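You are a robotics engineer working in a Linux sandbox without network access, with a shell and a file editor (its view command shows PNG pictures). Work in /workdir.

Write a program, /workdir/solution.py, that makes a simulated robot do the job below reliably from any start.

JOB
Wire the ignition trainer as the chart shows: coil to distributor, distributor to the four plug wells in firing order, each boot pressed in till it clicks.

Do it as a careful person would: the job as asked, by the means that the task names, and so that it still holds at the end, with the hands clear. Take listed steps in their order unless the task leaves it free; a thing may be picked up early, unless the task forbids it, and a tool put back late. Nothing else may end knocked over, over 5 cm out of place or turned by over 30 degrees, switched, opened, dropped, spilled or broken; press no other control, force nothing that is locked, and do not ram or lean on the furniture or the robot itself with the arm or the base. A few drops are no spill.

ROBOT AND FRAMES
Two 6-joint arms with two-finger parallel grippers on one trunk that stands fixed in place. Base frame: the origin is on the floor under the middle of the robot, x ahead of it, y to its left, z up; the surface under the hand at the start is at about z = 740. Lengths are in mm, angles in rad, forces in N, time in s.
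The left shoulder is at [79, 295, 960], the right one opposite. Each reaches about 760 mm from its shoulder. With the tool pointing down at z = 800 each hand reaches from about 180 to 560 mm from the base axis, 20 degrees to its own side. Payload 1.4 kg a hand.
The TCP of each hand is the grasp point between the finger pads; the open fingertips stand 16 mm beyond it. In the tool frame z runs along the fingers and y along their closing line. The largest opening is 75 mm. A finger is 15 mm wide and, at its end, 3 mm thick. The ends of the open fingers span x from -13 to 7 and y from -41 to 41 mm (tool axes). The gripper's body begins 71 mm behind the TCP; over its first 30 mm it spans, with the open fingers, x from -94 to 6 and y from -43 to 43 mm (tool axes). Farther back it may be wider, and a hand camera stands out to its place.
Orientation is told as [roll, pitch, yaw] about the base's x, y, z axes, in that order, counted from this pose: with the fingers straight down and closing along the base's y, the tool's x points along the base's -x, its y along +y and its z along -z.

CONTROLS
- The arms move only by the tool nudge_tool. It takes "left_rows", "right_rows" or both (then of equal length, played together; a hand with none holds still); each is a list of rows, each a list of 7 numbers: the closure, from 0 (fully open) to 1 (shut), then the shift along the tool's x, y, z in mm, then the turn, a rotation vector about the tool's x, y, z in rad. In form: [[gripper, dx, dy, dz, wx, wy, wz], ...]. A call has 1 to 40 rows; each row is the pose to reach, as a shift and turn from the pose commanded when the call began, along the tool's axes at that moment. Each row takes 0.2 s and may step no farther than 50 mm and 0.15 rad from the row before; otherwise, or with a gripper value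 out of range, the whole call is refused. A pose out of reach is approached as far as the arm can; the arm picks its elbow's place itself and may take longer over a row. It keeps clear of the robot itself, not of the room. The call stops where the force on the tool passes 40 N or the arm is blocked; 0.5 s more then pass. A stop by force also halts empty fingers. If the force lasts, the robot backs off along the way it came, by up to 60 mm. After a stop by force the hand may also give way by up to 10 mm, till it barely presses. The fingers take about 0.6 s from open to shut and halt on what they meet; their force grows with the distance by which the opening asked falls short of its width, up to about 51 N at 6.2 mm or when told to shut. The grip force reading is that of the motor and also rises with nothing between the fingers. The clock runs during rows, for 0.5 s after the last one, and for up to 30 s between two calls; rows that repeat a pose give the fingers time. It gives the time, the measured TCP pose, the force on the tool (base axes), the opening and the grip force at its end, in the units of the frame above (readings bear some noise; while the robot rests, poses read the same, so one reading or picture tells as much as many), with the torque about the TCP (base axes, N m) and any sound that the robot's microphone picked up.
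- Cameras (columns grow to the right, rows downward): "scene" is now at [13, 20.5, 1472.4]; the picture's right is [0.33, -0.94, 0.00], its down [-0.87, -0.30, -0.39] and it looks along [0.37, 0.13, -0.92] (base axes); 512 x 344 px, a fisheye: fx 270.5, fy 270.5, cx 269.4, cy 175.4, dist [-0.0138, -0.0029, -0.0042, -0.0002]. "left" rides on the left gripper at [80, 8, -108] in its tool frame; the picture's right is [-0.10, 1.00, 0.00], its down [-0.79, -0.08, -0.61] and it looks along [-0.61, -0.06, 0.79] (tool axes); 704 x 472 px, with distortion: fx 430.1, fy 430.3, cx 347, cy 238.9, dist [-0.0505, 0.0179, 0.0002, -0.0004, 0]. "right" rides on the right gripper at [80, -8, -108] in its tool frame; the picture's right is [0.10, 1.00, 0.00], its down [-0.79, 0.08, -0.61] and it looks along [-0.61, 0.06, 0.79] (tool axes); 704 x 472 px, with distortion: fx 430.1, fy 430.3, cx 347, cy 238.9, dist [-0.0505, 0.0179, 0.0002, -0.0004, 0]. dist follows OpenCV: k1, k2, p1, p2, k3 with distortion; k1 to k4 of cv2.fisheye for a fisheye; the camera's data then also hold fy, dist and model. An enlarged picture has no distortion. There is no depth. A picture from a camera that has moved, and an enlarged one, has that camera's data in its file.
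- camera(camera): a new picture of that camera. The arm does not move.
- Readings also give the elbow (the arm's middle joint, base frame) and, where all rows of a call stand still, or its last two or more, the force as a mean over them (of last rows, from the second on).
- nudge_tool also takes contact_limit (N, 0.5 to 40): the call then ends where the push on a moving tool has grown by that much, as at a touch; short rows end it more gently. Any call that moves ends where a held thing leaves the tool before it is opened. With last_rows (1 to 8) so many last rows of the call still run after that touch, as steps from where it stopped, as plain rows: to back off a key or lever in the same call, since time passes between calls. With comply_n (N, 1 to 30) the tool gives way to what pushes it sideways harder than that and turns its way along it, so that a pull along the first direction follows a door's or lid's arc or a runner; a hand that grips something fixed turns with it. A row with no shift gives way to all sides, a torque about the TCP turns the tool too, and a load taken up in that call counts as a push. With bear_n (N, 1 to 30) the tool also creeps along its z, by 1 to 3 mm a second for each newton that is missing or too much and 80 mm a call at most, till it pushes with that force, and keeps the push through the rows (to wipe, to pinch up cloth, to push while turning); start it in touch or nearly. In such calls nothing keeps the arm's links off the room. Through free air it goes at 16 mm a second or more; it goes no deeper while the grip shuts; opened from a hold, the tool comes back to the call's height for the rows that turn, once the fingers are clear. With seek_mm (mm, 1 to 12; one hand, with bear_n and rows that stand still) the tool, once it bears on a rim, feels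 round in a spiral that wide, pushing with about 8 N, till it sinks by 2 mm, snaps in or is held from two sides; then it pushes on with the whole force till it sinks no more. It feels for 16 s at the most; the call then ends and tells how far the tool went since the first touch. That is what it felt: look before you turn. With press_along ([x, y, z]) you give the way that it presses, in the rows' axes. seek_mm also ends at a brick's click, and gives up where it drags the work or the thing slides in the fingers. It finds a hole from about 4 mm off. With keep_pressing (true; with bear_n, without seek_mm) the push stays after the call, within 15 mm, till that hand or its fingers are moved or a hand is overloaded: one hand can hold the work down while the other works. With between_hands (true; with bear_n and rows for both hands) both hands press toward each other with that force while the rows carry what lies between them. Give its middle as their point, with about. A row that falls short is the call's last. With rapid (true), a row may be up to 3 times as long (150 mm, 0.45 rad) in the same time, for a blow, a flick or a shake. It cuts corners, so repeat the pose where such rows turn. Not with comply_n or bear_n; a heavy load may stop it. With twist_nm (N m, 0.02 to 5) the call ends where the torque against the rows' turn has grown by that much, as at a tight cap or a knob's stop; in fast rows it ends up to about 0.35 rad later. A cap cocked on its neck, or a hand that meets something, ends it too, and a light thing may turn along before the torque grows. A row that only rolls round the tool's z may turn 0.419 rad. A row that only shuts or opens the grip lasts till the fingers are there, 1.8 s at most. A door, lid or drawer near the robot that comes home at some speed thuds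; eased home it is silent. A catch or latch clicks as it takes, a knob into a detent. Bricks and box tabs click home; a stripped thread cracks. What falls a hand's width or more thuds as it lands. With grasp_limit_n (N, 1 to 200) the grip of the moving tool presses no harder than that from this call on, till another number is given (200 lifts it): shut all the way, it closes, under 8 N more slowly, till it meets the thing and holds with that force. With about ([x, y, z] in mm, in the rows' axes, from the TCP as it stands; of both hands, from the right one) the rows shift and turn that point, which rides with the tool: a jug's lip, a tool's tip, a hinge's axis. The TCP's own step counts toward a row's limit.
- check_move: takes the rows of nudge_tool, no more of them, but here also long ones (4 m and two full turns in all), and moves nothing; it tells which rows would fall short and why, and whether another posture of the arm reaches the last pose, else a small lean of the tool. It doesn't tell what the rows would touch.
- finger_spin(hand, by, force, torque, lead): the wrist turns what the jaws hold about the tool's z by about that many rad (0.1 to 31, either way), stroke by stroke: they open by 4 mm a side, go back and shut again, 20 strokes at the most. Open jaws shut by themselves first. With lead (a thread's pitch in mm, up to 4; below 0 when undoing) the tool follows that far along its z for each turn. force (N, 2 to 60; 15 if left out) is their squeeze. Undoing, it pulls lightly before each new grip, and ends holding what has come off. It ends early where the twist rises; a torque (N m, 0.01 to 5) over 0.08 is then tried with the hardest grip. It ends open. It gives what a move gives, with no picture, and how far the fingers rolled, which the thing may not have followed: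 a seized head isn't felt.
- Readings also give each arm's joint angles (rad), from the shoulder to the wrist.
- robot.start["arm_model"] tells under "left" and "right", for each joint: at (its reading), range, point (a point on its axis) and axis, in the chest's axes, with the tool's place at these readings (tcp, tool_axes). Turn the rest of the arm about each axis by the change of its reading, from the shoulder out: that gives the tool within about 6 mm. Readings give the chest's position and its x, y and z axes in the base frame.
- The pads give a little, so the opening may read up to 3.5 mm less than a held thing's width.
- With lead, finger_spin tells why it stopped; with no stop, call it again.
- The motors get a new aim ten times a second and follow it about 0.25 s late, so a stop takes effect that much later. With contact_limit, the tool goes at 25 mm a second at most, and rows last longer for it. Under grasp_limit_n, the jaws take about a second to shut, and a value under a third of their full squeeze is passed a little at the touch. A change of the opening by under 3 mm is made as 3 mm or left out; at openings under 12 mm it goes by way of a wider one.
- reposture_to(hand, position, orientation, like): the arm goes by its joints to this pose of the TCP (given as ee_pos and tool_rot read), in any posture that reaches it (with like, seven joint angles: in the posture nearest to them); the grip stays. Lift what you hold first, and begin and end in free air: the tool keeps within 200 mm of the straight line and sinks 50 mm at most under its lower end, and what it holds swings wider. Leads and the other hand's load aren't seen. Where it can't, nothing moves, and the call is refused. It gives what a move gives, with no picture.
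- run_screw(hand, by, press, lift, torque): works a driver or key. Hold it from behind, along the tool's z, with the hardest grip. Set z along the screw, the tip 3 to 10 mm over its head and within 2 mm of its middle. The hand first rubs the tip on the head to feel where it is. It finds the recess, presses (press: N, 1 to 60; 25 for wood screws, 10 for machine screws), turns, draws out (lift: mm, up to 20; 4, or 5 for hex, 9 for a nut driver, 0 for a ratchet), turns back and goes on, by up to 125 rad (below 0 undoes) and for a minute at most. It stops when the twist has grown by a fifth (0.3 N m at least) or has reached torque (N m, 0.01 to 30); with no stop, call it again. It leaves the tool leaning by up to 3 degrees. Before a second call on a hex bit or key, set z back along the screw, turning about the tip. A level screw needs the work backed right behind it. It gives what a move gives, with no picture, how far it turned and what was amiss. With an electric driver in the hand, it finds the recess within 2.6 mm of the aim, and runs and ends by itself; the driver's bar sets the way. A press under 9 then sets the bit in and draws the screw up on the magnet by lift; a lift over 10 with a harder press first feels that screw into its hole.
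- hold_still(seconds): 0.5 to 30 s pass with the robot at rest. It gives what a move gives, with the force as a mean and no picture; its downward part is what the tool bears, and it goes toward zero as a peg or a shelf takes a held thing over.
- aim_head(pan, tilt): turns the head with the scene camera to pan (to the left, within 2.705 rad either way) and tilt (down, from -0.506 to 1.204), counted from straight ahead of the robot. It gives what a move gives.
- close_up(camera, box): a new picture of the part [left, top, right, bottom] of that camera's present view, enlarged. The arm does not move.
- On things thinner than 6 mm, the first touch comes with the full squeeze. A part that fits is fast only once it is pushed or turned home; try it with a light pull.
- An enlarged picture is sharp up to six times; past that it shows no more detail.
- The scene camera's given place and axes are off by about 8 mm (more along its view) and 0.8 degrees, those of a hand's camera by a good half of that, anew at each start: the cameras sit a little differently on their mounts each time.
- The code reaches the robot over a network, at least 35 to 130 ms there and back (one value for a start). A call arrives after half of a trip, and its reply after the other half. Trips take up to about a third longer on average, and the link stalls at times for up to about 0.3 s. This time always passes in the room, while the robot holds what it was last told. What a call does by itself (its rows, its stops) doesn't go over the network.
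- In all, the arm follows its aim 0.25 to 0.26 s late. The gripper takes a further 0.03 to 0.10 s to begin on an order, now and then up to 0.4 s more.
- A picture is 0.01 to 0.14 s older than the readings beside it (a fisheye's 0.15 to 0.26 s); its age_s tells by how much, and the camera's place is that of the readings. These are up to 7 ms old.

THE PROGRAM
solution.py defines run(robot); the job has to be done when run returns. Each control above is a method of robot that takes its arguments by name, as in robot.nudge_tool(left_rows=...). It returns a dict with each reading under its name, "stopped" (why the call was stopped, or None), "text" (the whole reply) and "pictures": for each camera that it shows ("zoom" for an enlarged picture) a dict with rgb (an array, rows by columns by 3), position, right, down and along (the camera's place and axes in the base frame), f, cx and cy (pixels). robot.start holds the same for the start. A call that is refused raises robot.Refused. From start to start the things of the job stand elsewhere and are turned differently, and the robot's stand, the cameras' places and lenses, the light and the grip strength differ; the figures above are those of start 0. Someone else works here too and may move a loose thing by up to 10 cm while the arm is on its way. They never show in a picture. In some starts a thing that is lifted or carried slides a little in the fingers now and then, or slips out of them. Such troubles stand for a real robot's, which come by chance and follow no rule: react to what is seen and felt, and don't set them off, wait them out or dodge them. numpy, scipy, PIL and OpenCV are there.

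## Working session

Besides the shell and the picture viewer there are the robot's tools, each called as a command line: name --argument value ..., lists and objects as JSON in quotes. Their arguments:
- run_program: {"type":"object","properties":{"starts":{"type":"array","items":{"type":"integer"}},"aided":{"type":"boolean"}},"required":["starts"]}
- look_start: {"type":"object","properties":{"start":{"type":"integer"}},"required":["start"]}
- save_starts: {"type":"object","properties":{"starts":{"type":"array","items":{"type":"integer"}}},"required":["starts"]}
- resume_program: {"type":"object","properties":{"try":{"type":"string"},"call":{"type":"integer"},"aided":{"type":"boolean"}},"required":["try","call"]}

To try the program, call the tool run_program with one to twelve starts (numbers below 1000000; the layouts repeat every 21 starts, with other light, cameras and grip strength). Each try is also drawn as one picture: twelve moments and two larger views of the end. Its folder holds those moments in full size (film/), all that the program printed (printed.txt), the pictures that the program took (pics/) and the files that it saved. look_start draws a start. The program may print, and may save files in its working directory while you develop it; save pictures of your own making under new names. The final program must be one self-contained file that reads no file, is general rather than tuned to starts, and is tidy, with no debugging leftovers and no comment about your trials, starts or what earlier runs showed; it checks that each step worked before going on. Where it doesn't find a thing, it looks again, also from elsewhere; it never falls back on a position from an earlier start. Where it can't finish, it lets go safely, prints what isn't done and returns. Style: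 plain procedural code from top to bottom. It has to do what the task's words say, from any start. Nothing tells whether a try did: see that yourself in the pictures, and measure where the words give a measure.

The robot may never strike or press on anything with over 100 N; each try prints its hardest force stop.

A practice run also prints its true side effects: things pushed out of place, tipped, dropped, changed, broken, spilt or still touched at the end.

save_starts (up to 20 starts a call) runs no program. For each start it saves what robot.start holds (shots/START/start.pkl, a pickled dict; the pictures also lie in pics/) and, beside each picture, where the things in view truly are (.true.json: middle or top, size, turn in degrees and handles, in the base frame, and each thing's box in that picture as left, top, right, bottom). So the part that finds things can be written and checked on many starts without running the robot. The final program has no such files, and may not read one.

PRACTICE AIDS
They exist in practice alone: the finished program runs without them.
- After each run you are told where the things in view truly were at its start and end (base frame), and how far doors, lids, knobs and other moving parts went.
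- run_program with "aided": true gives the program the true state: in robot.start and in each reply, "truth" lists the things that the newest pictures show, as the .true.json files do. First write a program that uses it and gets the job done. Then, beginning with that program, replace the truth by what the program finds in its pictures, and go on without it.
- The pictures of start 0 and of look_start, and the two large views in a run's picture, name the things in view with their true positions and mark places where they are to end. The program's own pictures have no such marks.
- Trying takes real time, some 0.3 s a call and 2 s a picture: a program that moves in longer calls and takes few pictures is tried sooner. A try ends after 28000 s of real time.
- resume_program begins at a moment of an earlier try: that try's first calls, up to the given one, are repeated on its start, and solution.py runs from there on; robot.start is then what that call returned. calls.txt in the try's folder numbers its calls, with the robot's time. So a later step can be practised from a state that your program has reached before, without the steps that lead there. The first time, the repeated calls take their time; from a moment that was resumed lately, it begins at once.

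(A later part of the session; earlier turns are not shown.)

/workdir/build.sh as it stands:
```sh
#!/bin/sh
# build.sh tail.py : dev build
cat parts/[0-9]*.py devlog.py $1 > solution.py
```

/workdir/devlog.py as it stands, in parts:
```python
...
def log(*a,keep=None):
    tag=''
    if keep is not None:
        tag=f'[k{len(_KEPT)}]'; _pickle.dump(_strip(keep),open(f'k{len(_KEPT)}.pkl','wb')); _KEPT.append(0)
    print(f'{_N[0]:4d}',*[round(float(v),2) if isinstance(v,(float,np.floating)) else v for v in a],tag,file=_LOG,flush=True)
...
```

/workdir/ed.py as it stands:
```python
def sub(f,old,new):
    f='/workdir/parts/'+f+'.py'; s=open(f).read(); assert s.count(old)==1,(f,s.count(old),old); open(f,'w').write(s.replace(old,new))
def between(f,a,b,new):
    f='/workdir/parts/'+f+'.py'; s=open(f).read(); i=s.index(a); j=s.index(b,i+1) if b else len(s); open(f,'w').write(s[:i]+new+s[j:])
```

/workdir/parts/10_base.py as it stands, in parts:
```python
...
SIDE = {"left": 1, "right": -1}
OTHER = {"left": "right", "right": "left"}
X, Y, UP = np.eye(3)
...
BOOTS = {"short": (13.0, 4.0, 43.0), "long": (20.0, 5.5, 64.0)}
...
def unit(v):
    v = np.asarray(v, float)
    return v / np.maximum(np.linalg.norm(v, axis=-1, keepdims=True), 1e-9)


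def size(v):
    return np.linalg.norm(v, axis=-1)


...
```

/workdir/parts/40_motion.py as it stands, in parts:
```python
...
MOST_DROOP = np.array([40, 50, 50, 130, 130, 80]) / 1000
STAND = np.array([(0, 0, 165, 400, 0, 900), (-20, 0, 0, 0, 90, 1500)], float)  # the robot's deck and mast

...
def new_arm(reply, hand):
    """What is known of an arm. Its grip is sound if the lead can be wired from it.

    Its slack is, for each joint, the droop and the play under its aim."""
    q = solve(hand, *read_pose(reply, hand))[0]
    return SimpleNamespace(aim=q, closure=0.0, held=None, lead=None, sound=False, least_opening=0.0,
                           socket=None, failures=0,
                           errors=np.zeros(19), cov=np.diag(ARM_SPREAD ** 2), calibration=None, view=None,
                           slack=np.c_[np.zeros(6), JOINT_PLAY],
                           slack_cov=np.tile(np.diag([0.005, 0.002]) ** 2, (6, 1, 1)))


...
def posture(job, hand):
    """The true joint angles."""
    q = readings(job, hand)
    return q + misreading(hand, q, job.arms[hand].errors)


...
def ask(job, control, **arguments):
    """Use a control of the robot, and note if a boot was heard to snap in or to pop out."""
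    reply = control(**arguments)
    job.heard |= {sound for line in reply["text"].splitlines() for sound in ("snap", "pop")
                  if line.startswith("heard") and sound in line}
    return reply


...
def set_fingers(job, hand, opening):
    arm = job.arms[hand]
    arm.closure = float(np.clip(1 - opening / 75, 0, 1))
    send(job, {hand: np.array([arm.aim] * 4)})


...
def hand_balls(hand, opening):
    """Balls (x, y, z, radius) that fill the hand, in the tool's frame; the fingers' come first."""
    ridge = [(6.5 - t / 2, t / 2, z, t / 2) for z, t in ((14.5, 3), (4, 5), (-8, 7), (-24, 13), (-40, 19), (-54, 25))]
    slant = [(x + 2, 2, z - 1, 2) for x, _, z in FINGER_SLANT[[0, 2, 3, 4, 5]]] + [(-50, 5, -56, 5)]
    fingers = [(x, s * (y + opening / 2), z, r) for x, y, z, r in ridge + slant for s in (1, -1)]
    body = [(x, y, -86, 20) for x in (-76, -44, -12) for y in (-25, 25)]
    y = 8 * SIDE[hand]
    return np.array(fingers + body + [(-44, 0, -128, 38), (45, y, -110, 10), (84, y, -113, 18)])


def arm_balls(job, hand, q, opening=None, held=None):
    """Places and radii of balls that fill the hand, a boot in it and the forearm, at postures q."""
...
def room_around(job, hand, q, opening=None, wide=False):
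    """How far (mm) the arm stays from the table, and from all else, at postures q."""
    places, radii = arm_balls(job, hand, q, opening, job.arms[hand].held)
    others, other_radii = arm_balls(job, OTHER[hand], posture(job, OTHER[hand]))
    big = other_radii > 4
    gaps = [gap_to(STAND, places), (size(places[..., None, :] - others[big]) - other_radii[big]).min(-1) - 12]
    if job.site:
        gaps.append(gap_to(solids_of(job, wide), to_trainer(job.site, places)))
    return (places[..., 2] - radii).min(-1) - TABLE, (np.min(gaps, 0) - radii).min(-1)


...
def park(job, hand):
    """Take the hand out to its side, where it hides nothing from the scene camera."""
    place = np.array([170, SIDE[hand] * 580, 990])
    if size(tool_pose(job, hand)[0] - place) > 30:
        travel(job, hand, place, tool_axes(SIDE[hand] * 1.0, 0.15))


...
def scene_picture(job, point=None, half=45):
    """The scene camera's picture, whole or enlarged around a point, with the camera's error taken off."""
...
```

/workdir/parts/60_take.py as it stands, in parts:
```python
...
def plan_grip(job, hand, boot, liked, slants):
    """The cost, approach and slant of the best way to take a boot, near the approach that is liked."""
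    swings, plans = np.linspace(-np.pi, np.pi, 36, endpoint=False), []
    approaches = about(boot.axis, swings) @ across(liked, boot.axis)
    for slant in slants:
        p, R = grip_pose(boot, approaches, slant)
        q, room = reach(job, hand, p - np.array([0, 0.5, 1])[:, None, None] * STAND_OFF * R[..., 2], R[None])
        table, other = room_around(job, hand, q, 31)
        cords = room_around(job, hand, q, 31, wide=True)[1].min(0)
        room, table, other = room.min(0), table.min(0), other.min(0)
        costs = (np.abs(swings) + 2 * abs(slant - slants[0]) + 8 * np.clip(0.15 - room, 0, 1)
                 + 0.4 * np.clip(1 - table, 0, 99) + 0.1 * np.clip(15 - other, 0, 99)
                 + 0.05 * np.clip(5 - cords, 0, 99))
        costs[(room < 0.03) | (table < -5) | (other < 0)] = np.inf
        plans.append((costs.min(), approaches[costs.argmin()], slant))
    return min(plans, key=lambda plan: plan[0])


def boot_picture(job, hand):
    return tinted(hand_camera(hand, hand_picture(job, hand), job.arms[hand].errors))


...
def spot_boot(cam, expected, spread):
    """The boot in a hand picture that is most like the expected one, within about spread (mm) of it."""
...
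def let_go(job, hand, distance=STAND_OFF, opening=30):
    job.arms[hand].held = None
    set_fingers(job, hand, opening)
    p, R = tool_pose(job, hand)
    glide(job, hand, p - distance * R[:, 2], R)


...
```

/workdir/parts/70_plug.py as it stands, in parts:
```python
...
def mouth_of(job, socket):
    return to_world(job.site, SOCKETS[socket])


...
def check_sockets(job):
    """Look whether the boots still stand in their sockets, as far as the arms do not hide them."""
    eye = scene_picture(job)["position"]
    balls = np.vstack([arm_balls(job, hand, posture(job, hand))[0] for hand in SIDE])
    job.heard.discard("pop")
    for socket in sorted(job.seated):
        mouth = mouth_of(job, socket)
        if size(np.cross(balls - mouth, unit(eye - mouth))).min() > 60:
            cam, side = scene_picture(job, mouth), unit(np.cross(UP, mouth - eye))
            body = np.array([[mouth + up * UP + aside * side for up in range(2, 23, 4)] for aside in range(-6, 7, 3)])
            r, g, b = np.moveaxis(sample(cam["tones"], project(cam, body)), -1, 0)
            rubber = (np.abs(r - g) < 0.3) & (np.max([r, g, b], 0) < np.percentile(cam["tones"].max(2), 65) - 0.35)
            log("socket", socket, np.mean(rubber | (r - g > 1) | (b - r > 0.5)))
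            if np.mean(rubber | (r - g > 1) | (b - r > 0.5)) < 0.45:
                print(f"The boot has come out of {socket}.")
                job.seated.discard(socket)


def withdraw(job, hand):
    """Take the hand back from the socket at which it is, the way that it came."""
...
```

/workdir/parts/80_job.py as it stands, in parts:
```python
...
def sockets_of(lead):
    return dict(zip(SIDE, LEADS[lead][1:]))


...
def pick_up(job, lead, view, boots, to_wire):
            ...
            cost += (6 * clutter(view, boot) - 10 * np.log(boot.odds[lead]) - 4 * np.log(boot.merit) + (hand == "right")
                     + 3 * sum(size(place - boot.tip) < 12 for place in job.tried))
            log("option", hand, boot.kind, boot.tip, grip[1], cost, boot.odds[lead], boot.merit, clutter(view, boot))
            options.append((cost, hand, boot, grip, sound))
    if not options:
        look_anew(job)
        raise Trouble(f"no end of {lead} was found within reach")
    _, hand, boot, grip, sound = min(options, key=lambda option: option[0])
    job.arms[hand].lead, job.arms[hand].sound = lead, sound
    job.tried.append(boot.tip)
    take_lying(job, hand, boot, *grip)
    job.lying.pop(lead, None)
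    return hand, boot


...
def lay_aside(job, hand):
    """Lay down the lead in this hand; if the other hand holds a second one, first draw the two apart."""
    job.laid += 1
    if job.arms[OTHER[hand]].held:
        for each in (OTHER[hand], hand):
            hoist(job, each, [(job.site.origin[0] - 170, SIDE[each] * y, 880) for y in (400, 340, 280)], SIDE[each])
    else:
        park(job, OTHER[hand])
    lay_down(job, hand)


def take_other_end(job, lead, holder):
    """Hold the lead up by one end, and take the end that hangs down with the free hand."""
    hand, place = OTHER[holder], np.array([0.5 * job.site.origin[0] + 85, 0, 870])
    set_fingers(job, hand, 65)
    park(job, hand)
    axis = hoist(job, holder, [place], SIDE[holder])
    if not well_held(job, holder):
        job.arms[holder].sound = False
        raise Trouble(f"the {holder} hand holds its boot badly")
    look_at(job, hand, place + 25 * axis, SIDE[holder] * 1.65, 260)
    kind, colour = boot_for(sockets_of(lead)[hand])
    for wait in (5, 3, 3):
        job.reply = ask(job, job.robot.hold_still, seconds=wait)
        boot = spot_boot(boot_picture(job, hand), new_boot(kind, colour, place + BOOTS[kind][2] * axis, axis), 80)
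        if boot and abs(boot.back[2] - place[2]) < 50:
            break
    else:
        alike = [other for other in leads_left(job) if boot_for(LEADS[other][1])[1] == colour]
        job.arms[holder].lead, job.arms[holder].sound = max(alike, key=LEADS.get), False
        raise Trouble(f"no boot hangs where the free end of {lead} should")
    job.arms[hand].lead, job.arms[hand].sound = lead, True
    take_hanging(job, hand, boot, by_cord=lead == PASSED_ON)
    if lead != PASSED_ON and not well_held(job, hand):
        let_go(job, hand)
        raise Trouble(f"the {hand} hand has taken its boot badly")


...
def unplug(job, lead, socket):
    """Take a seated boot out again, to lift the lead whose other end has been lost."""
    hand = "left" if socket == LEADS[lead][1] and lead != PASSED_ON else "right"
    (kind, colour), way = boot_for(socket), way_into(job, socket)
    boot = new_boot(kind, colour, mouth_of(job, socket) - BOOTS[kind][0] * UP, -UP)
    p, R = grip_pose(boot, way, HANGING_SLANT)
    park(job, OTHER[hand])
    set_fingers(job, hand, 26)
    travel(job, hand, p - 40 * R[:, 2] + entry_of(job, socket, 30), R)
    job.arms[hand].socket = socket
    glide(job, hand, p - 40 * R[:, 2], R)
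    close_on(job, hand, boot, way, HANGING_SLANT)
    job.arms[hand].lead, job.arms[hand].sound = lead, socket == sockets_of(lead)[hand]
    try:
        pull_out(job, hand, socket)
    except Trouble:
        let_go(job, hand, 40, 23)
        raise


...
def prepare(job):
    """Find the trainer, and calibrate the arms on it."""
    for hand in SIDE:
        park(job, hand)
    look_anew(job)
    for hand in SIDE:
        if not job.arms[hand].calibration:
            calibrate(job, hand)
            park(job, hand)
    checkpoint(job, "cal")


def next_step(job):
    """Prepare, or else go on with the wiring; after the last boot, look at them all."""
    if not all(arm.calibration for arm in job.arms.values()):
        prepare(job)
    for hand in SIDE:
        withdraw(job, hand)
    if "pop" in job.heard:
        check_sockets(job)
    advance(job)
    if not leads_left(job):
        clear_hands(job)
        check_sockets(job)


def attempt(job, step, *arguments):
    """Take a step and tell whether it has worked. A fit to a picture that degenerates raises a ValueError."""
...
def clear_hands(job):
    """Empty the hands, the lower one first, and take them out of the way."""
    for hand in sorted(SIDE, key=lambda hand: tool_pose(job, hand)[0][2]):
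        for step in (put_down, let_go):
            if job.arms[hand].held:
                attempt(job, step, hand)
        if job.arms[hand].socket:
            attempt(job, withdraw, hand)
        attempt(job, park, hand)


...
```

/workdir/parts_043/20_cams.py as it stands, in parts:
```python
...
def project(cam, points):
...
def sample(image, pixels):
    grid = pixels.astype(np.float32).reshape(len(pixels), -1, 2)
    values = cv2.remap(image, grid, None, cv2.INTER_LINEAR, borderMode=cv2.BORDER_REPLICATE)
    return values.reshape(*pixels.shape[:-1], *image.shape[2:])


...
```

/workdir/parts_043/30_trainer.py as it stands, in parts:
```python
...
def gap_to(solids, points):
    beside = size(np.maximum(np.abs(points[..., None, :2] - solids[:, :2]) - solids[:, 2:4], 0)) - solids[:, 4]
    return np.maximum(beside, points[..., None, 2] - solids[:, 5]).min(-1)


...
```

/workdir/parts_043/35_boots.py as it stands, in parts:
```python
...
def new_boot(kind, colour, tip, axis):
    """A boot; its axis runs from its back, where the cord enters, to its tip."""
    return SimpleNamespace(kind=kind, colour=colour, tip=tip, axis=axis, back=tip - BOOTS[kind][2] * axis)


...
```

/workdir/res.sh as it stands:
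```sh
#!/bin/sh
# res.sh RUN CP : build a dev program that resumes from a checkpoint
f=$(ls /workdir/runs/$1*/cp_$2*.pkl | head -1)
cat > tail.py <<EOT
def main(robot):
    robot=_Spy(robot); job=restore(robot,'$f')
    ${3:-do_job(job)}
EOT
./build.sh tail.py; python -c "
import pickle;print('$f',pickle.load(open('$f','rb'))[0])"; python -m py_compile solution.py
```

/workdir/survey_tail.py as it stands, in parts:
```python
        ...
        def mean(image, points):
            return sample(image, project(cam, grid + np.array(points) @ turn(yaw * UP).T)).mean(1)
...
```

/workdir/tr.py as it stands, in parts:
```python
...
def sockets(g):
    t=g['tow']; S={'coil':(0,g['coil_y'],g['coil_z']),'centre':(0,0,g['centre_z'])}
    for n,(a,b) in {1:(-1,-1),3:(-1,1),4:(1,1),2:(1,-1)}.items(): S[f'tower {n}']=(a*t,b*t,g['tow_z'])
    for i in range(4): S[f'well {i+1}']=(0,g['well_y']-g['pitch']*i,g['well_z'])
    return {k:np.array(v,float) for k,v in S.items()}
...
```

```bash
cd /workdir && cp -r parts parts_048 && cat > e1.py <<'EOF'
from ed import *
sub('40_motion','STAND = np.array([(0, 0, 165, 400, 0, 900), (-20, 0, 0, 0, 90, 1500)], float)','STAND = np.array([(0, 0, 164, 440, 0, 885), (-20, 0, 0, 0, 90, 1500)], float)')
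sub('40_motion','''    body = [(x, y, -86, 20) for x in (-76, -44, -12) for y in (-25, 25)]
''','''    body = [(x, s * y, z, r) for s in (1, -1)
            for x, y, z, r in ((-89, 38, -76, 5), (-76, 25, -86, 20), (-44, 25, -86, 20), (-12, 25, -86, 20), (1, 38, -76, 5))]
''')
sub('40_motion','''    """How far (mm) the arm stays from the table, and from all else, at postures q."""
    places, radii = arm_balls(job, hand, q, opening, job.arms[hand].held)
''','''    """How far (mm) the arm stays from the table, and from all else, at postures q.

    The robot keeps clear of its own stand by its readings, so these have to be clear of it as well."""
    arm = job.arms[hand]
    places, radii = arm_balls(job, hand, q, opening, arm.held)
    as_read = arm_balls(job, hand, q - arm.errors[:6], opening, arm.held)[0] - arm.errors[10:13]
''')
sub('40_motion','''    gaps = [gap_to(STAND, places), (size(''','''    gaps = [gap_to(STAND, places) + 5, gap_to(STAND, as_read),
            (size(''')
sub('60_take','''+ 0.1 * np.clip(15 - other, 0, 99)
                 + 0.05 * np.clip(5 - cords, 0, 99))
        costs[(room < 0.03) | (table < -5) | (other < 0)] = np.inf''','''+ 0.1 * np.clip(15 - other, 0, 99)
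                 + 0.5 * np.clip(7 - other, 0, 99) + 0.05 * np.clip(5 - cords, 0, 99))
        costs[(room < 0.03) | (table < -5) | (other < -2)] = np.inf''')
sub('40_motion','''held=None, lead=None, sound=False, least_opening=0.0,''','''held=None, lead=None, odds=0.0, sound=False, least_opening=0.0,''')
sub('40_motion','''    """What is known of an arm. Its grip is sound if the lead can be wired from it.
''','''    """What is known of an arm: the lead in it and the odds that it is this one, and if the grip is sound for wiring.
''')
sub('80_job','''    job.arms[hand].lead, job.arms[hand].sound = lead, sound
''','''    vars(job.arms[hand]).update(lead=lead, odds=boot.odds[lead], sound=sound)
''')
sub('80_job','''    job.arms[hand].lead, job.arms[hand].sound = lead, True
''','''    vars(job.arms[hand]).update(lead=lead, odds=1.0, sound=True)
''')
sub('80_job','''    job.arms[hand].lead, job.arms[hand].sound = lead, socket == sockets_of(lead)[hand]
''','''    vars(job.arms[hand]).update(lead=lead, odds=1.0, sound=socket == sockets_of(lead)[hand])
''')
sub('80_job','''    for wait in (5, 3, 3):
        job.reply = ask(job, job.robot.hold_still, seconds=wait)
        boot = spot_boot(boot_picture(job, hand), new_boot(kind, colour, place + BOOTS[kind][2] * axis, axis), 80)
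        if boot and abs(boot.back[2] - place[2]) < 50:
            break
''','''    # How low the end hangs tells the leads apart; that of a lead which is known may hang higher, as a bent cord's does.
    highest = 130 if job.arms[holder].odds > 0.9 else 50
    for wait, spread in ((5, 80), (3, 130), (3, 130)):
        job.reply = ask(job, job.robot.hold_still, seconds=wait)
        boot = spot_boot(boot_picture(job, hand), new_boot(kind, colour, place + BOOTS[kind][2] * axis, axis), spread)
        if boot and -50 < boot.back[2] - place[2] < highest:
            break
''')
sub('70_plug','''    """Look whether the boots still stand in their sockets, as far as the arms do not hide them."""
    eye = scene_picture(job)["position"]
    balls = np.vstack([arm_balls(job, hand, posture(job, hand))[0] for hand in SIDE])
    job.heard.discard("pop")
    for socket in sorted(job.seated):
        mouth = mouth_of(job, socket)
        if size(np.cross(balls - mouth, unit(eye - mouth))).min() > 60:
            cam, side = scene_picture(job, mouth), unit(np.cross(UP, mouth - eye))
            body = np.array([[mouth + up * UP + aside * side for up in range(2, 23, 4)] for aside in range(-6, 7, 3)])
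            r, g, b = np.moveaxis(sample(cam["tones"], project(cam, body)), -1, 0)
            rubber = (np.abs(r - g) < 0.3) & (np.max([r, g, b], 0) < np.percentile(cam["tones"].max(2), 65) - 0.35)
            log("socket", socket, np.mean(rubber | (r - g > 1) | (b - r > 0.5)))
            if np.mean(rubber | (r - g > 1) | (b - r > 0.5)) < 0.45:
                print(f"The boot has come out of {socket}.")
                job.seated.discard(socket)
''','''    """Look whether the boots still stand in their sockets. A pop that was heard counts till all were seen."""
    for hand in SIDE:
        if not job.arms[hand].held:
            park(job, hand)
    eye = scene_picture(job)["position"]
    balls = np.vstack([arm_balls(job, hand, posture(job, hand))[0] for hand in SIDE])
    mouths = {socket: mouth_of(job, socket) for socket in sorted(job.seated)}
    in_view = {socket: mouth for socket, mouth in mouths.items()
               if size(np.cross(balls - mouth, unit(eye - mouth))).min() > 60}
    if len(in_view) == len(mouths):
        job.heard.discard("pop")
    for socket, mouth in in_view.items():
        cam, side = scene_picture(job, mouth), unit(np.cross(UP, mouth - eye))
        body = np.array([[mouth + up * UP + aside * side for up in range(2, 23, 4)] for aside in range(-6, 7, 3)])
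        r, g, b = np.moveaxis(sample(cam["tones"], project(cam, body)), -1, 0)
        rubber = (np.abs(r - g) < 0.3) & (np.max([r, g, b], 0) < np.percentile(cam["tones"].max(2), 65) - 0.35)
        log("socket", socket, np.mean(rubber | (r - g > 1) | (b - r > 0.5)))
        if np.mean(rubber | (r - g > 1) | (b - r > 0.5)) < 0.45:
            print(f"The boot has come out of {socket}.")
            job.seated.discard(socket)
''')
sub('80_job','''    park(job, OTHER[hand])
    set_fingers(job, hand, 26)
''','''    check_sockets(job)
    if socket not in job.seated:
        return
    set_fingers(job, hand, 26)
''')
sub('80_job','''    for hand in SIDE:
        withdraw(job, hand)
    if "pop"''','''    for hand in SIDE:
        free_fingers(job, hand)
        withdraw(job, hand)
    if "pop"''')
sub('80_job','''def next_step(job):''','''def free_fingers(job, hand):
    """Open a hand that has lost its boot and draw it back, since it may have shut on the cord."""
    arm = job.arms[hand]
    if arm.closure == 1 and not arm.held:
        let_go(job, hand, 40, 23 if arm.socket else 40)


def next_step(job):''')
sub('80_job','''        if job.arms[hand].socket:
            attempt(job, withdraw, hand)
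''','''        attempt(job, free_fingers, hand)
        if job.arms[hand].socket:
            attempt(job, withdraw, hand)
''')
EOF
python e1.py && grep -n "FINGER_SLANT\|hand_balls" parts/*.py | cut -c1-150; ./res.sh 048_start16 begin4446
```

```text
parts/25_hand.py:9:FINGER_SLANT = np.array([(-4.9, 0, 16), (-8.4, 0, 12), (-14.1, 0, 6), (-20.2, 0, -2), (-29.1, 0, -16),
parts/25_hand.py:38:        ridge, slant = ((edge + (0, opening / 2, 0)) * (1, s, 1) for edge in (FINGER_RIDGE, FINGER_SLANT))
parts/40_motion.py:182:def hand_balls(hand, opening):
parts/40_motion.py:185:    slant = [(x + 2, 2, z - 1, 2) for x, _, z in FINGER_SLANT[[0, 2, 3, 4, 5]]] + [(-50, 5, -56, 5)]
parts/40_motion.py:195:    balls = hand_balls(hand, opening_of(job, hand) if opening is None else opening)
/workdir/runs/048_start16/cp_begin4446.pkl 446
```

resume_program --try "048_start16" --call 446

```text
start 16: the program ran to its end; ended at 1720 s after 672 calls; force stops 0; side effects: none; picture: runs/051_start16/film.png
truly, at the start (base frame, mm): blue coil lead middle [322.0, 243.0, 745.0]; short boot middle [312.0, 391.0, 749.0], turned 4.0 degrees; short boot middle [332.0, 96.0, 749.0], turned -176.0 degrees; shortest red lead middle [323.0, -194.0, 745.0]; short boot middle [330.0, -27.0, 749.0], turned -1.0 degrees; long boot middle [318.0, -372.0, 749.0], turned 178.0 degrees; short red lead middle [306.0, -2.0, 745.0]; short boot middle [308.0, 210.0, 749.0], turned 7.0 degrees; long boot middle [304.0, -226.0, 749.0], turned 4.0 degrees; long red lead middle [250.0, -95.0, 744.0]; short boot middle [246.0, 177.0, 749.0], turned 3.0 degrees; long boot middle [254.0, -378.0, 749.0], turned -179.0 degrees; longest red lead middle [204.0, -35.0, 744.0]; short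 boot middle [199.0, 288.0, 749.0], turned 101.0 degrees; long boot middle [208.0, -368.0, 749.0], turned 1.0 degrees
truly, at the end (base frame, mm): blue coil lead middle [452.0, 174.0, 935.0]; short boot middle [446.0, 123.0, 857.0], turned 120.0 degrees; short boot middle [445.0, 228.0, 851.0], turned 89.0 degrees; shortest red lead middle [450.0, 57.0, 921.0]; short boot middle [420.0, 99.0, 843.0], turned 12.0 degrees; long boot middle [446.0, -3.0, 812.0], turned -127.0 degrees; short red lead middle [454.0, 1.0, 939.0]; short boot middle [470.0, 98.0, 843.0], turned 13.0 degrees; long boot middle [445.0, -91.0, 812.0], turned -151.0 degrees; long red lead middle [438.0, -18.0, 953.0]; short boot middle [420.0, 148.0, 843.0], turned 142.0 degrees; long boot middle [445.0, -178.0, 812.0], turned 121.0 degrees; longest red lead middle [436.0, -49.0, 961.0]; long boot middle [445.0, -266.0, 812.0], turned -167.0 degrees; thermostat carton middle [275.0, 635.0, 754.0], turned -84.0 degrees; oil seal carton middle [375.0, 632.0, 749.0], turned -95.0 degrees
truly, parts that move: brown kit box left front ear turns from 90 (shut) to 0 (open) degrees: -0 at the start, -0 to -0 on the way, -0 at the end
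Setback: the right hand has missed a boot.
Setback: a boot does not go into tower 2.
All five leads are plugged in.
```

```bash
cd /workdir && grep -v "trainer\| aim\|spot\|opening\| low \| above" runs/051_start16/log.txt | cut -c1-200 | head -150
```

```text
 446 STEP lead 4 [] 820.3 
 446 CHECKPOINT begin4446 
 453 survey ['l0.8:21.0', 'l1.0:41.0', 's0.9:21.0', 's0.9:41.0'] {} [k0]
 453 option right long [ 215.35 -402.78  749.01] 1.17 7.68 1.0 0.96 0.32 
 453 option right long [ 215.35 -402.78  749.01] 1.57 12.81 1.0 0.96 0.32 
 453 option right long [ 215.35 -402.78  749.01] -1.57 13.79 1.0 0.96 0.32 
 453 option left short [206.9  304.82 749.  ] 1.57 14.87 1.0 0.9 0.63 
 453 option left short [206.9  304.82 749.  ] -1.57 15.82 1.0 0.9 0.63 
 456 lying right 0.98 [-3.21 -2.24  1.3 ] [ 0.02 -1.    0.01] [ 0.01 -1.    0.  ] [k1]
 458   ! nudge_tool None ["right hand out of reach, approached as far as the arm can: row 3 (row 3: the arm would meet the robot's body; short by 5.0 mm and 0.0 rad)"] 
 459 at grip [  0.75   0.43 -17.59] [ 0.   -0.01  0.01] 
 463 TROUBLE the right hand has missed a boot [k2]
 463 STEP lead 4 [] 856.5 
 463 CHECKPOINT begin4463 
 469 survey ['l0.8:21.0', 'l0.9:41.0', 's0.8:21.0', 's0.9:41.0'] {} [k3]
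 469 option right long [ 214.41 -402.95  749.02] 1.17 11.09 1.0 0.94 0.39 
 469 option right long [ 214.41 -402.95  749.02] 1.57 16.39 1.0 0.94 0.39 
 469 option right long [ 214.41 -402.95  749.02] -1.57 17.43 1.0 0.94 0.39 
 469 option left short [207.09 304.87 749.01] 1.57 14.76 1.0 0.91 0.62 
 469 option left short [207.09 304.87 749.01] -1.57 15.62 1.0 0.91 0.62 
 472 lying right 0.99 [-3.92 -2.7  -0.87] [-0.   -1.   -0.03] [ 0.01 -1.    0.  ] [k4]
 475   ! nudge_tool None ["right hand out of reach, approached as far as the arm can: row 6 (row 6: the arm would meet the robot's body; short by 7.0 mm and 0.0 rad)"] 
 476 at grip [ 1.02  1.8  -5.63] [0. 0. 0.] 
 478 STEP lead 4 ['right'] 887.4 
 479 hoist 0.84 [ 340.48 -154.75 1378.36] [-0.  0. -1.] [ 0.98 -0.19  0.02] 0.27 
 479 haul 3.19 49.54 2.25 [ 2.25 75.47] 0.53 
 483 held right 0.6 [36.21 -0.05 27.58] 68.83 -0.02 0.37 10.4 [k5]
 483 grip right 13.56 -0.17 
 488 hanging 0.0 918.0 
 490 hanging 0.19 919.6 
 492 hanging 1.3 921.1 
 492 final [315.97  -7.15 868.18] [ 0.02  0.07 -1.  ] 
 495 at grip [-1.34 -0.37 -2.55] [-0. -0. -0.] 
 498 held left 0.91 [28.64 -0.02 18.41] 64.34 0.0 0.35 10.7 [k10]
 498 grip left 4.66 1.77 
 498 STEP lead 4 ['left', 'right'] 929.0 
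 501 held right 0.9 [36.18 -0.24 27.63] 68.81 -0.01 0.35 10.4 [k11]
 501 grip right 13.61 -0.2 
 501 CHECKPOINT frontwell4 
 506 held right 0.9 [36.14 -0.12 27.7 ] 68.82 -0.0 0.0 16.3 [k12]
 509 held right 0.89 [36.1  -0.17 27.66] 68.83 -0.0 0.0 16.3 [k14]
 509   well 4 hover [4.42 1.5  8.41] tilt [-0.2  0.4] wind [-2  0 -4 -8 -1  6] droop [-1  0 -2 -7 -1  7] 947 
 517 held right 0.98 [36.1  -0.17 27.63] 68.85 -0.0 0.0 16.3 
 523 held right 0.96 [36.12 -0.17 27.61] 68.91 -0.0 0.0 16.3 
 528   well 4 down [ 0.93  0.7  -2.63] tilt [-2.  1.] wind [  2 -10  -2   4   3   5] droop [ 1 -7 -2 -6  0  5] 975 
 529   well 4 F20 [  3.77  -0.43 -18.22] tilt [-0.2 -0.1] wind [ -8   7   2 -24 -16   1] droop [ 1 -7 -2 -6  0  5] 980 
 530   ! nudge_tool None ['heard: snap'] 
 530   well 4 F26 [  3.7   -0.26 -21.96] tilt [-0.8  0.2] wind [ -7  -3   4 -31 -16   4] droop [ 1 -7 -2 -6  0  5] 987 
 531 [k19]
 534 back True [ 0.12  0.6  -0.76] [1.2, 1.4, -0.9] 
 535 back True [ 0.36  0.3  -0.68] [-0.2, 0.3, -0.2] 
 536 back True [ 0.8  -0.53  0.07] [-1.5, 1.5, 0.3] 
 536 STEP lead 4 ['left'] 994.1 
 539 held left 0.73 [29.33 -0.02 16.92] 64.62 -0.01 0.36 10.7 [k20]
 539 grip left 3.0 2.46 
 539 CHECKPOINT fronttower4 
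 544 held left 0.89 [28.52 -0.03 18.67] 64.26 0.0 0.0 16.6 [k21]
 547 held left 0.88 [28.49 -0.05 18.65] 64.47 0.0 0.0 16.6 [k23]
 547   tower 4 hover [ 6.78  3.49 15.04] tilt [1.1 0.8] wind [  4   0  -1 -16  -7   6] droop [  2  -1  -3 -18  -8   3] 1006 
 555 held left 0.89 [28.45 -0.09 18.71] 64.39 0.0 0.0 16.6 
 561 held left 0.92 [28.41 -0.09 18.82] 64.36 0.0 0.0 16.6 
 563   tower 4 down [ 0.1  -0.04 -1.66] tilt [-0.7 -0.5] wind [ 3 11 -2 -2  2  2] droop [  2   5  -2 -12  -4   7] 1028 
 564   ! nudge_tool None ['heard: snap'] 
 564   tower 4 F20 [ -0.54   0.03 -12.96] tilt [-0.2 -0.1] wind [  2   8  -1 -21  -8   6] droop [  2   5  -2 -12  -4   7] 1033 
 565 [k28]
 568 back True [ 1.29 -0.92  2.95] [0.9, 0.3, 0.2] 
 569 back True [ 1.78 -0.93  4.54] [0.1, 0.1, -0.8] 
 570 back True [ 2.   -0.57  2.6 ] [-1.4, -0.8, -0.3] 
 570 STEP lead 2 [] 1041.6 
 570 CHECKPOINT begin2570 
 577 survey ['l0.8:21.0', 's0.8:21.0'] {} [k29]
 577 option left long [ 306.1  -263.87  749.01] -1.1 11.38 1.0 0.82 0.2 
 577 option right long [ 306.1  -263.87  749.01] 1.07 3.26 1.0 0.82 0.2 
 577 option right long [ 306.1  -263.87  749.01] 1.57 10.03 1.0 0.82 0.2 
 577 option right long [ 306.1  -263.87  749.01] -1.57 11.03 1.0 0.82 0.2 
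 577 option left short [316.76 224.36 749.01] 1.07 8.7 1.0 0.85 0.12 
 577 option left short [316.76 224.36 749.01] 1.57 8.44 1.0 0.85 0.12 
 577 option left short [316.76 224.36 749.01] -1.57 9.44 1.0 0.85 0.12 
 577 option right short [316.76 224.36 749.01] -1.1 11.7 1.0 0.85 0.12 
 580 lying right 0.97 [-1.6  -2.02  0.2 ] [-0.07 -1.    0.02] [-0.07 -1.    0.  ] [k30]
 582 at grip [-0.33 -0.18 -3.46] [-0.01 -0.    0.  ] 
 584 STEP lead 2 ['right'] 1076.9 
 585 hoist 0.46 [ 315.22 -193.78 1151.37] [-0.01  0.12 -0.99] [ 0.84 -0.23 -0.49] 0.3 
 585 haul 0.0 49.6 25.51 [25.51 97.18] 0.06 
 588 held right 0.56 [36.07  0.4  26.55] 56.39 -0.03 0.51 10.7 [k31]
 588 grip right 2.57 4.33 
 593 hanging 0.0 1103.5 
 595 hanging 0.14 1105.0 
 597 hanging 0.17 1106.5 
 597 final [302.46  -8.07 874.71] [ 0.02  0.15 -0.99] 
 600 at grip [-0.43 -0.55 -2.08] [ 0. -0. -0.] 
 601 STEP lead 2 ['left', 'right'] 1115.2 
 604 held right 0.79 [35.36 -0.12 29.31] 60.49 -0.01 0.35 10.7 [k36]
 604 grip right 9.3 1.63 
 604 CHECKPOINT frontwell2 
 609 held right 0.77 [35.37  0.   29.22] 60.52 0.0 0.01 16.6 [k37]
 612 held right 0.79 [35.38 -0.01 29.14] 60.38 -0.0 0.01 16.6 [k39]
 612   well 2 hover [ 5.12 -0.46 11.41] tilt [ 0.8 -0.2] wind [-1 -2  0  0  2  2] droop [-2 -2 -1 -3  0  2] 1130 
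 618 held right 0.85 [35.37  0.04 29.16] 60.36 -0.0 0.01 16.6 
 620 held right 0.82 [35.36  0.04 29.18] 60.35 -0.0 0.01 16.6 
 625   well 2 down [ 2.75  0.15 -4.61] tilt [-1.4  0.1] wind [-2  0 -1  7  5  3] droop [-2 -1 -1 -6  3  2] 1147 
 626   ! nudge_tool None ['heard: snap'] 
 626   well 2 F20 [  2.65  -0.52 -20.58] tilt [-0.  -0.1] wind [-1 -4  1 -5  4  5] droop [-2 -1 -1 -6  3  2] 1153 
 627 [k44]
 630 back True [ 0.51 -0.13 -0.02] [1.2, 0.6, -2.7] 
 631 back True [ 1.17 -0.28  2.04] [-1.8, -1.9, 3.0] 
 632 back True [-0.34 -0.6  -0.85] [2.4, 1.9, -2.4] 
 632 STEP lead 2 ['left'] 1161.5 
 636 hanging 0.0 1169.8 
 638 hanging 0.27 1171.4 
 640 hanging 2.66 1172.9 
 642 hanging 0.0 1177.7 
 644 hanging 0.38 1179.2 
 646 hanging 0.39 1180.8 
 646 final [302.48  31.26 879.7 ] [-0.04 -0.01 -1.  ] 
 649 at grip [-1.17 -0.28 -3.64] [0. 0. 0.] 
 651 [k51]
 653 held right 0.89 [32.48  0.32 15.83] 66.53 0.01 0.35 10.4 [k52]
 653 grip right 1.73 5.41 
 656 STEP lead 2 ['right'] 1201.3 
 659 held right 0.65 [34.24  0.21 11.81] 68.05 0.04 0.37 10.4 [k53]
 659 grip right -1.99 6.94 
 659 CHECKPOINT fronttower2 
 666 held right 0.88 [32.69  0.   15.4 ] 66.48 -0.0 0.0 16.3 [k54]
 669 held right 0.88 [32.68  0.07 15.48] 66.51 -0.0 0.0 16.6 [k56]
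 669   tower 2 hover [-0.24  1.55  5.15] tilt [-0.7  0.2] wind [  1  -9 -34 -69   1   0] droop [  1  -7 -31 -69  -2   0] 1218 
 676 held right 0.88 [32.66  0.12 15.54] 66.54 0.0 0.0 16.6 
 682 held right 0.89 [32.64  0.14 15.58] 66.46 0.0 0.0 16.6 
 689   tower 2 down [ 2.88 -0.62  1.78] tilt [-1.   0.3] wind [  3  -8 -12 -49   7  -1] droop [  1 -12 -22 -50   5   0] 1245 
 691   tower 2 down [ 2.69 -1.08  1.53] tilt [-1.1  0.2] wind [ -1 -18 -14 -28   0  -3] droop [  1 -15 -22 -30   5   0] 1247 
 693   tower 2 down [ 0.05 -0.51  2.3 ] tilt [-1.8  0.4] wind [  1 -13 -12 -34   6  -2] droop [  1 -14 -22 -32   5   0] 1249 
 695   tower 2 down [ 0.98 -0.36  1.9 ] tilt [-1.6  0.4] wind [  3  -5 -12 -33   6  -2] droop [  1  -9 -22 -32   5   0] 1251 
 697   tower 2 down [ 1.75 -0.57  1.76] tilt [-1.3  0.4] wind [  2  -2 -13 -25   4  -2] droop [  1  -5 -22 -32   5   0] 1252 
 699   tower 2 down [ 1.45 -0.57  1.56] tilt [-1.5  0.4] wind [  1  -9 -13 -22   5  -2] droop [  1  -7 -22 -26   5   0] 1254 
 701   tower 2 down [ 1.41 -0.62  1.57] tilt [-1.5  0.4] wind [  2  -9 -13 -15   4  -3] droop [  1  -8 -22 -19   5   0] 1256 
 703   tower 2 down [ 1.04 -0.35  1.41] tilt [-1.6  0.6] wind [  1 -10 -13 -10   5  -5] droop [  1  -8 -22 -13   5   0] 1258 
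 705   tower 2 down [ 0.97 -0.42  1.05] tilt [-1.7  0.6] wind [ -1   0 -11 -13   3  -5] droop [  1  -3 -21 -13   5   0] 1259 
 707   tower 2 down [ 1.9 -0.6  0.6] tilt [-1.6  0.6] wind [  1   3 -13  -7   3  -6] droop [  1  -3 -21 -13   5   0] 1261 
 709   tower 2 down [ 1.16 -0.65  0.7 ] tilt [-1.8  0.6] wind [  0  -5 -11  -8   1  -5] droop [  1  -4 -21 -10   5   0] 1263 
 711   tower 2 down [ 0.38 -0.41  0.66] tilt [-2.   0.7] wind [ -1  -5  -7 -12   5  -5] droop [  1  -4 -17 -11   5   0] 1264 
 713   tower 2 down [ 2.09 -0.53 -0.1 ] tilt [-1.7  0.6] wind [ 1  2 -8 -4  4 -6] droop [  1  -4 -17 -11   5   0] 1266 
 715   tower 2 down [ 1.23 -0.38  0.03] tilt [-2.   0.7] wind [ 1 -7 -8 -3  5 -6] droop [  1  -4 -17 -11   5   0] 1268 
 720 held right 0.88 [32.65  0.18 15.58] 66.28 0.0 0.0 16.6 [k74]
 720   tower 2 hover [-2.04  0.53  3.8 ] tilt [-1.1  0.5] wind [  2 -13 -10 -34   2  -5] droop [  1 -11 -13 -32   4  -3] 1273 
 728 held right 0.87 [32.65  0.22 15.62] 66.25 0.0 0.0 16.3 
 730   tower 2 down [ 3.9  -0.43  2.25] tilt [ 0.3 -0. ] wind [  1  -4 -13 -35   3  -4] droop [  1  -8 -13 -49   4  -3] 1286 
 732   tower 2 down [ 2.33 -0.66  2.46] tilt [-0.1  0. ] wind [  1 -14 -12 -31   7  -3] droop [  1 -11 -13 -34   5  -3] 1288 
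 734 held right 0.89 [32.63  0.22 15.64] 66.24 0.0 0.0 16.3 
 734   tower 2 down [ 0.4  -0.25  2.8 ] tilt [-0.6  0.1] wind [  2  -9 -13 -31   5  -4] droop [  1 -10 -13 -33   5  -3] 1290 
 736   tower 2 down [ 2.76 -0.74  2.37] tilt [-0. -0.] wind [  3  -7 -12 -21   6  -4] droop [  1  -9 -13 -24   5  -3] 1292 
```

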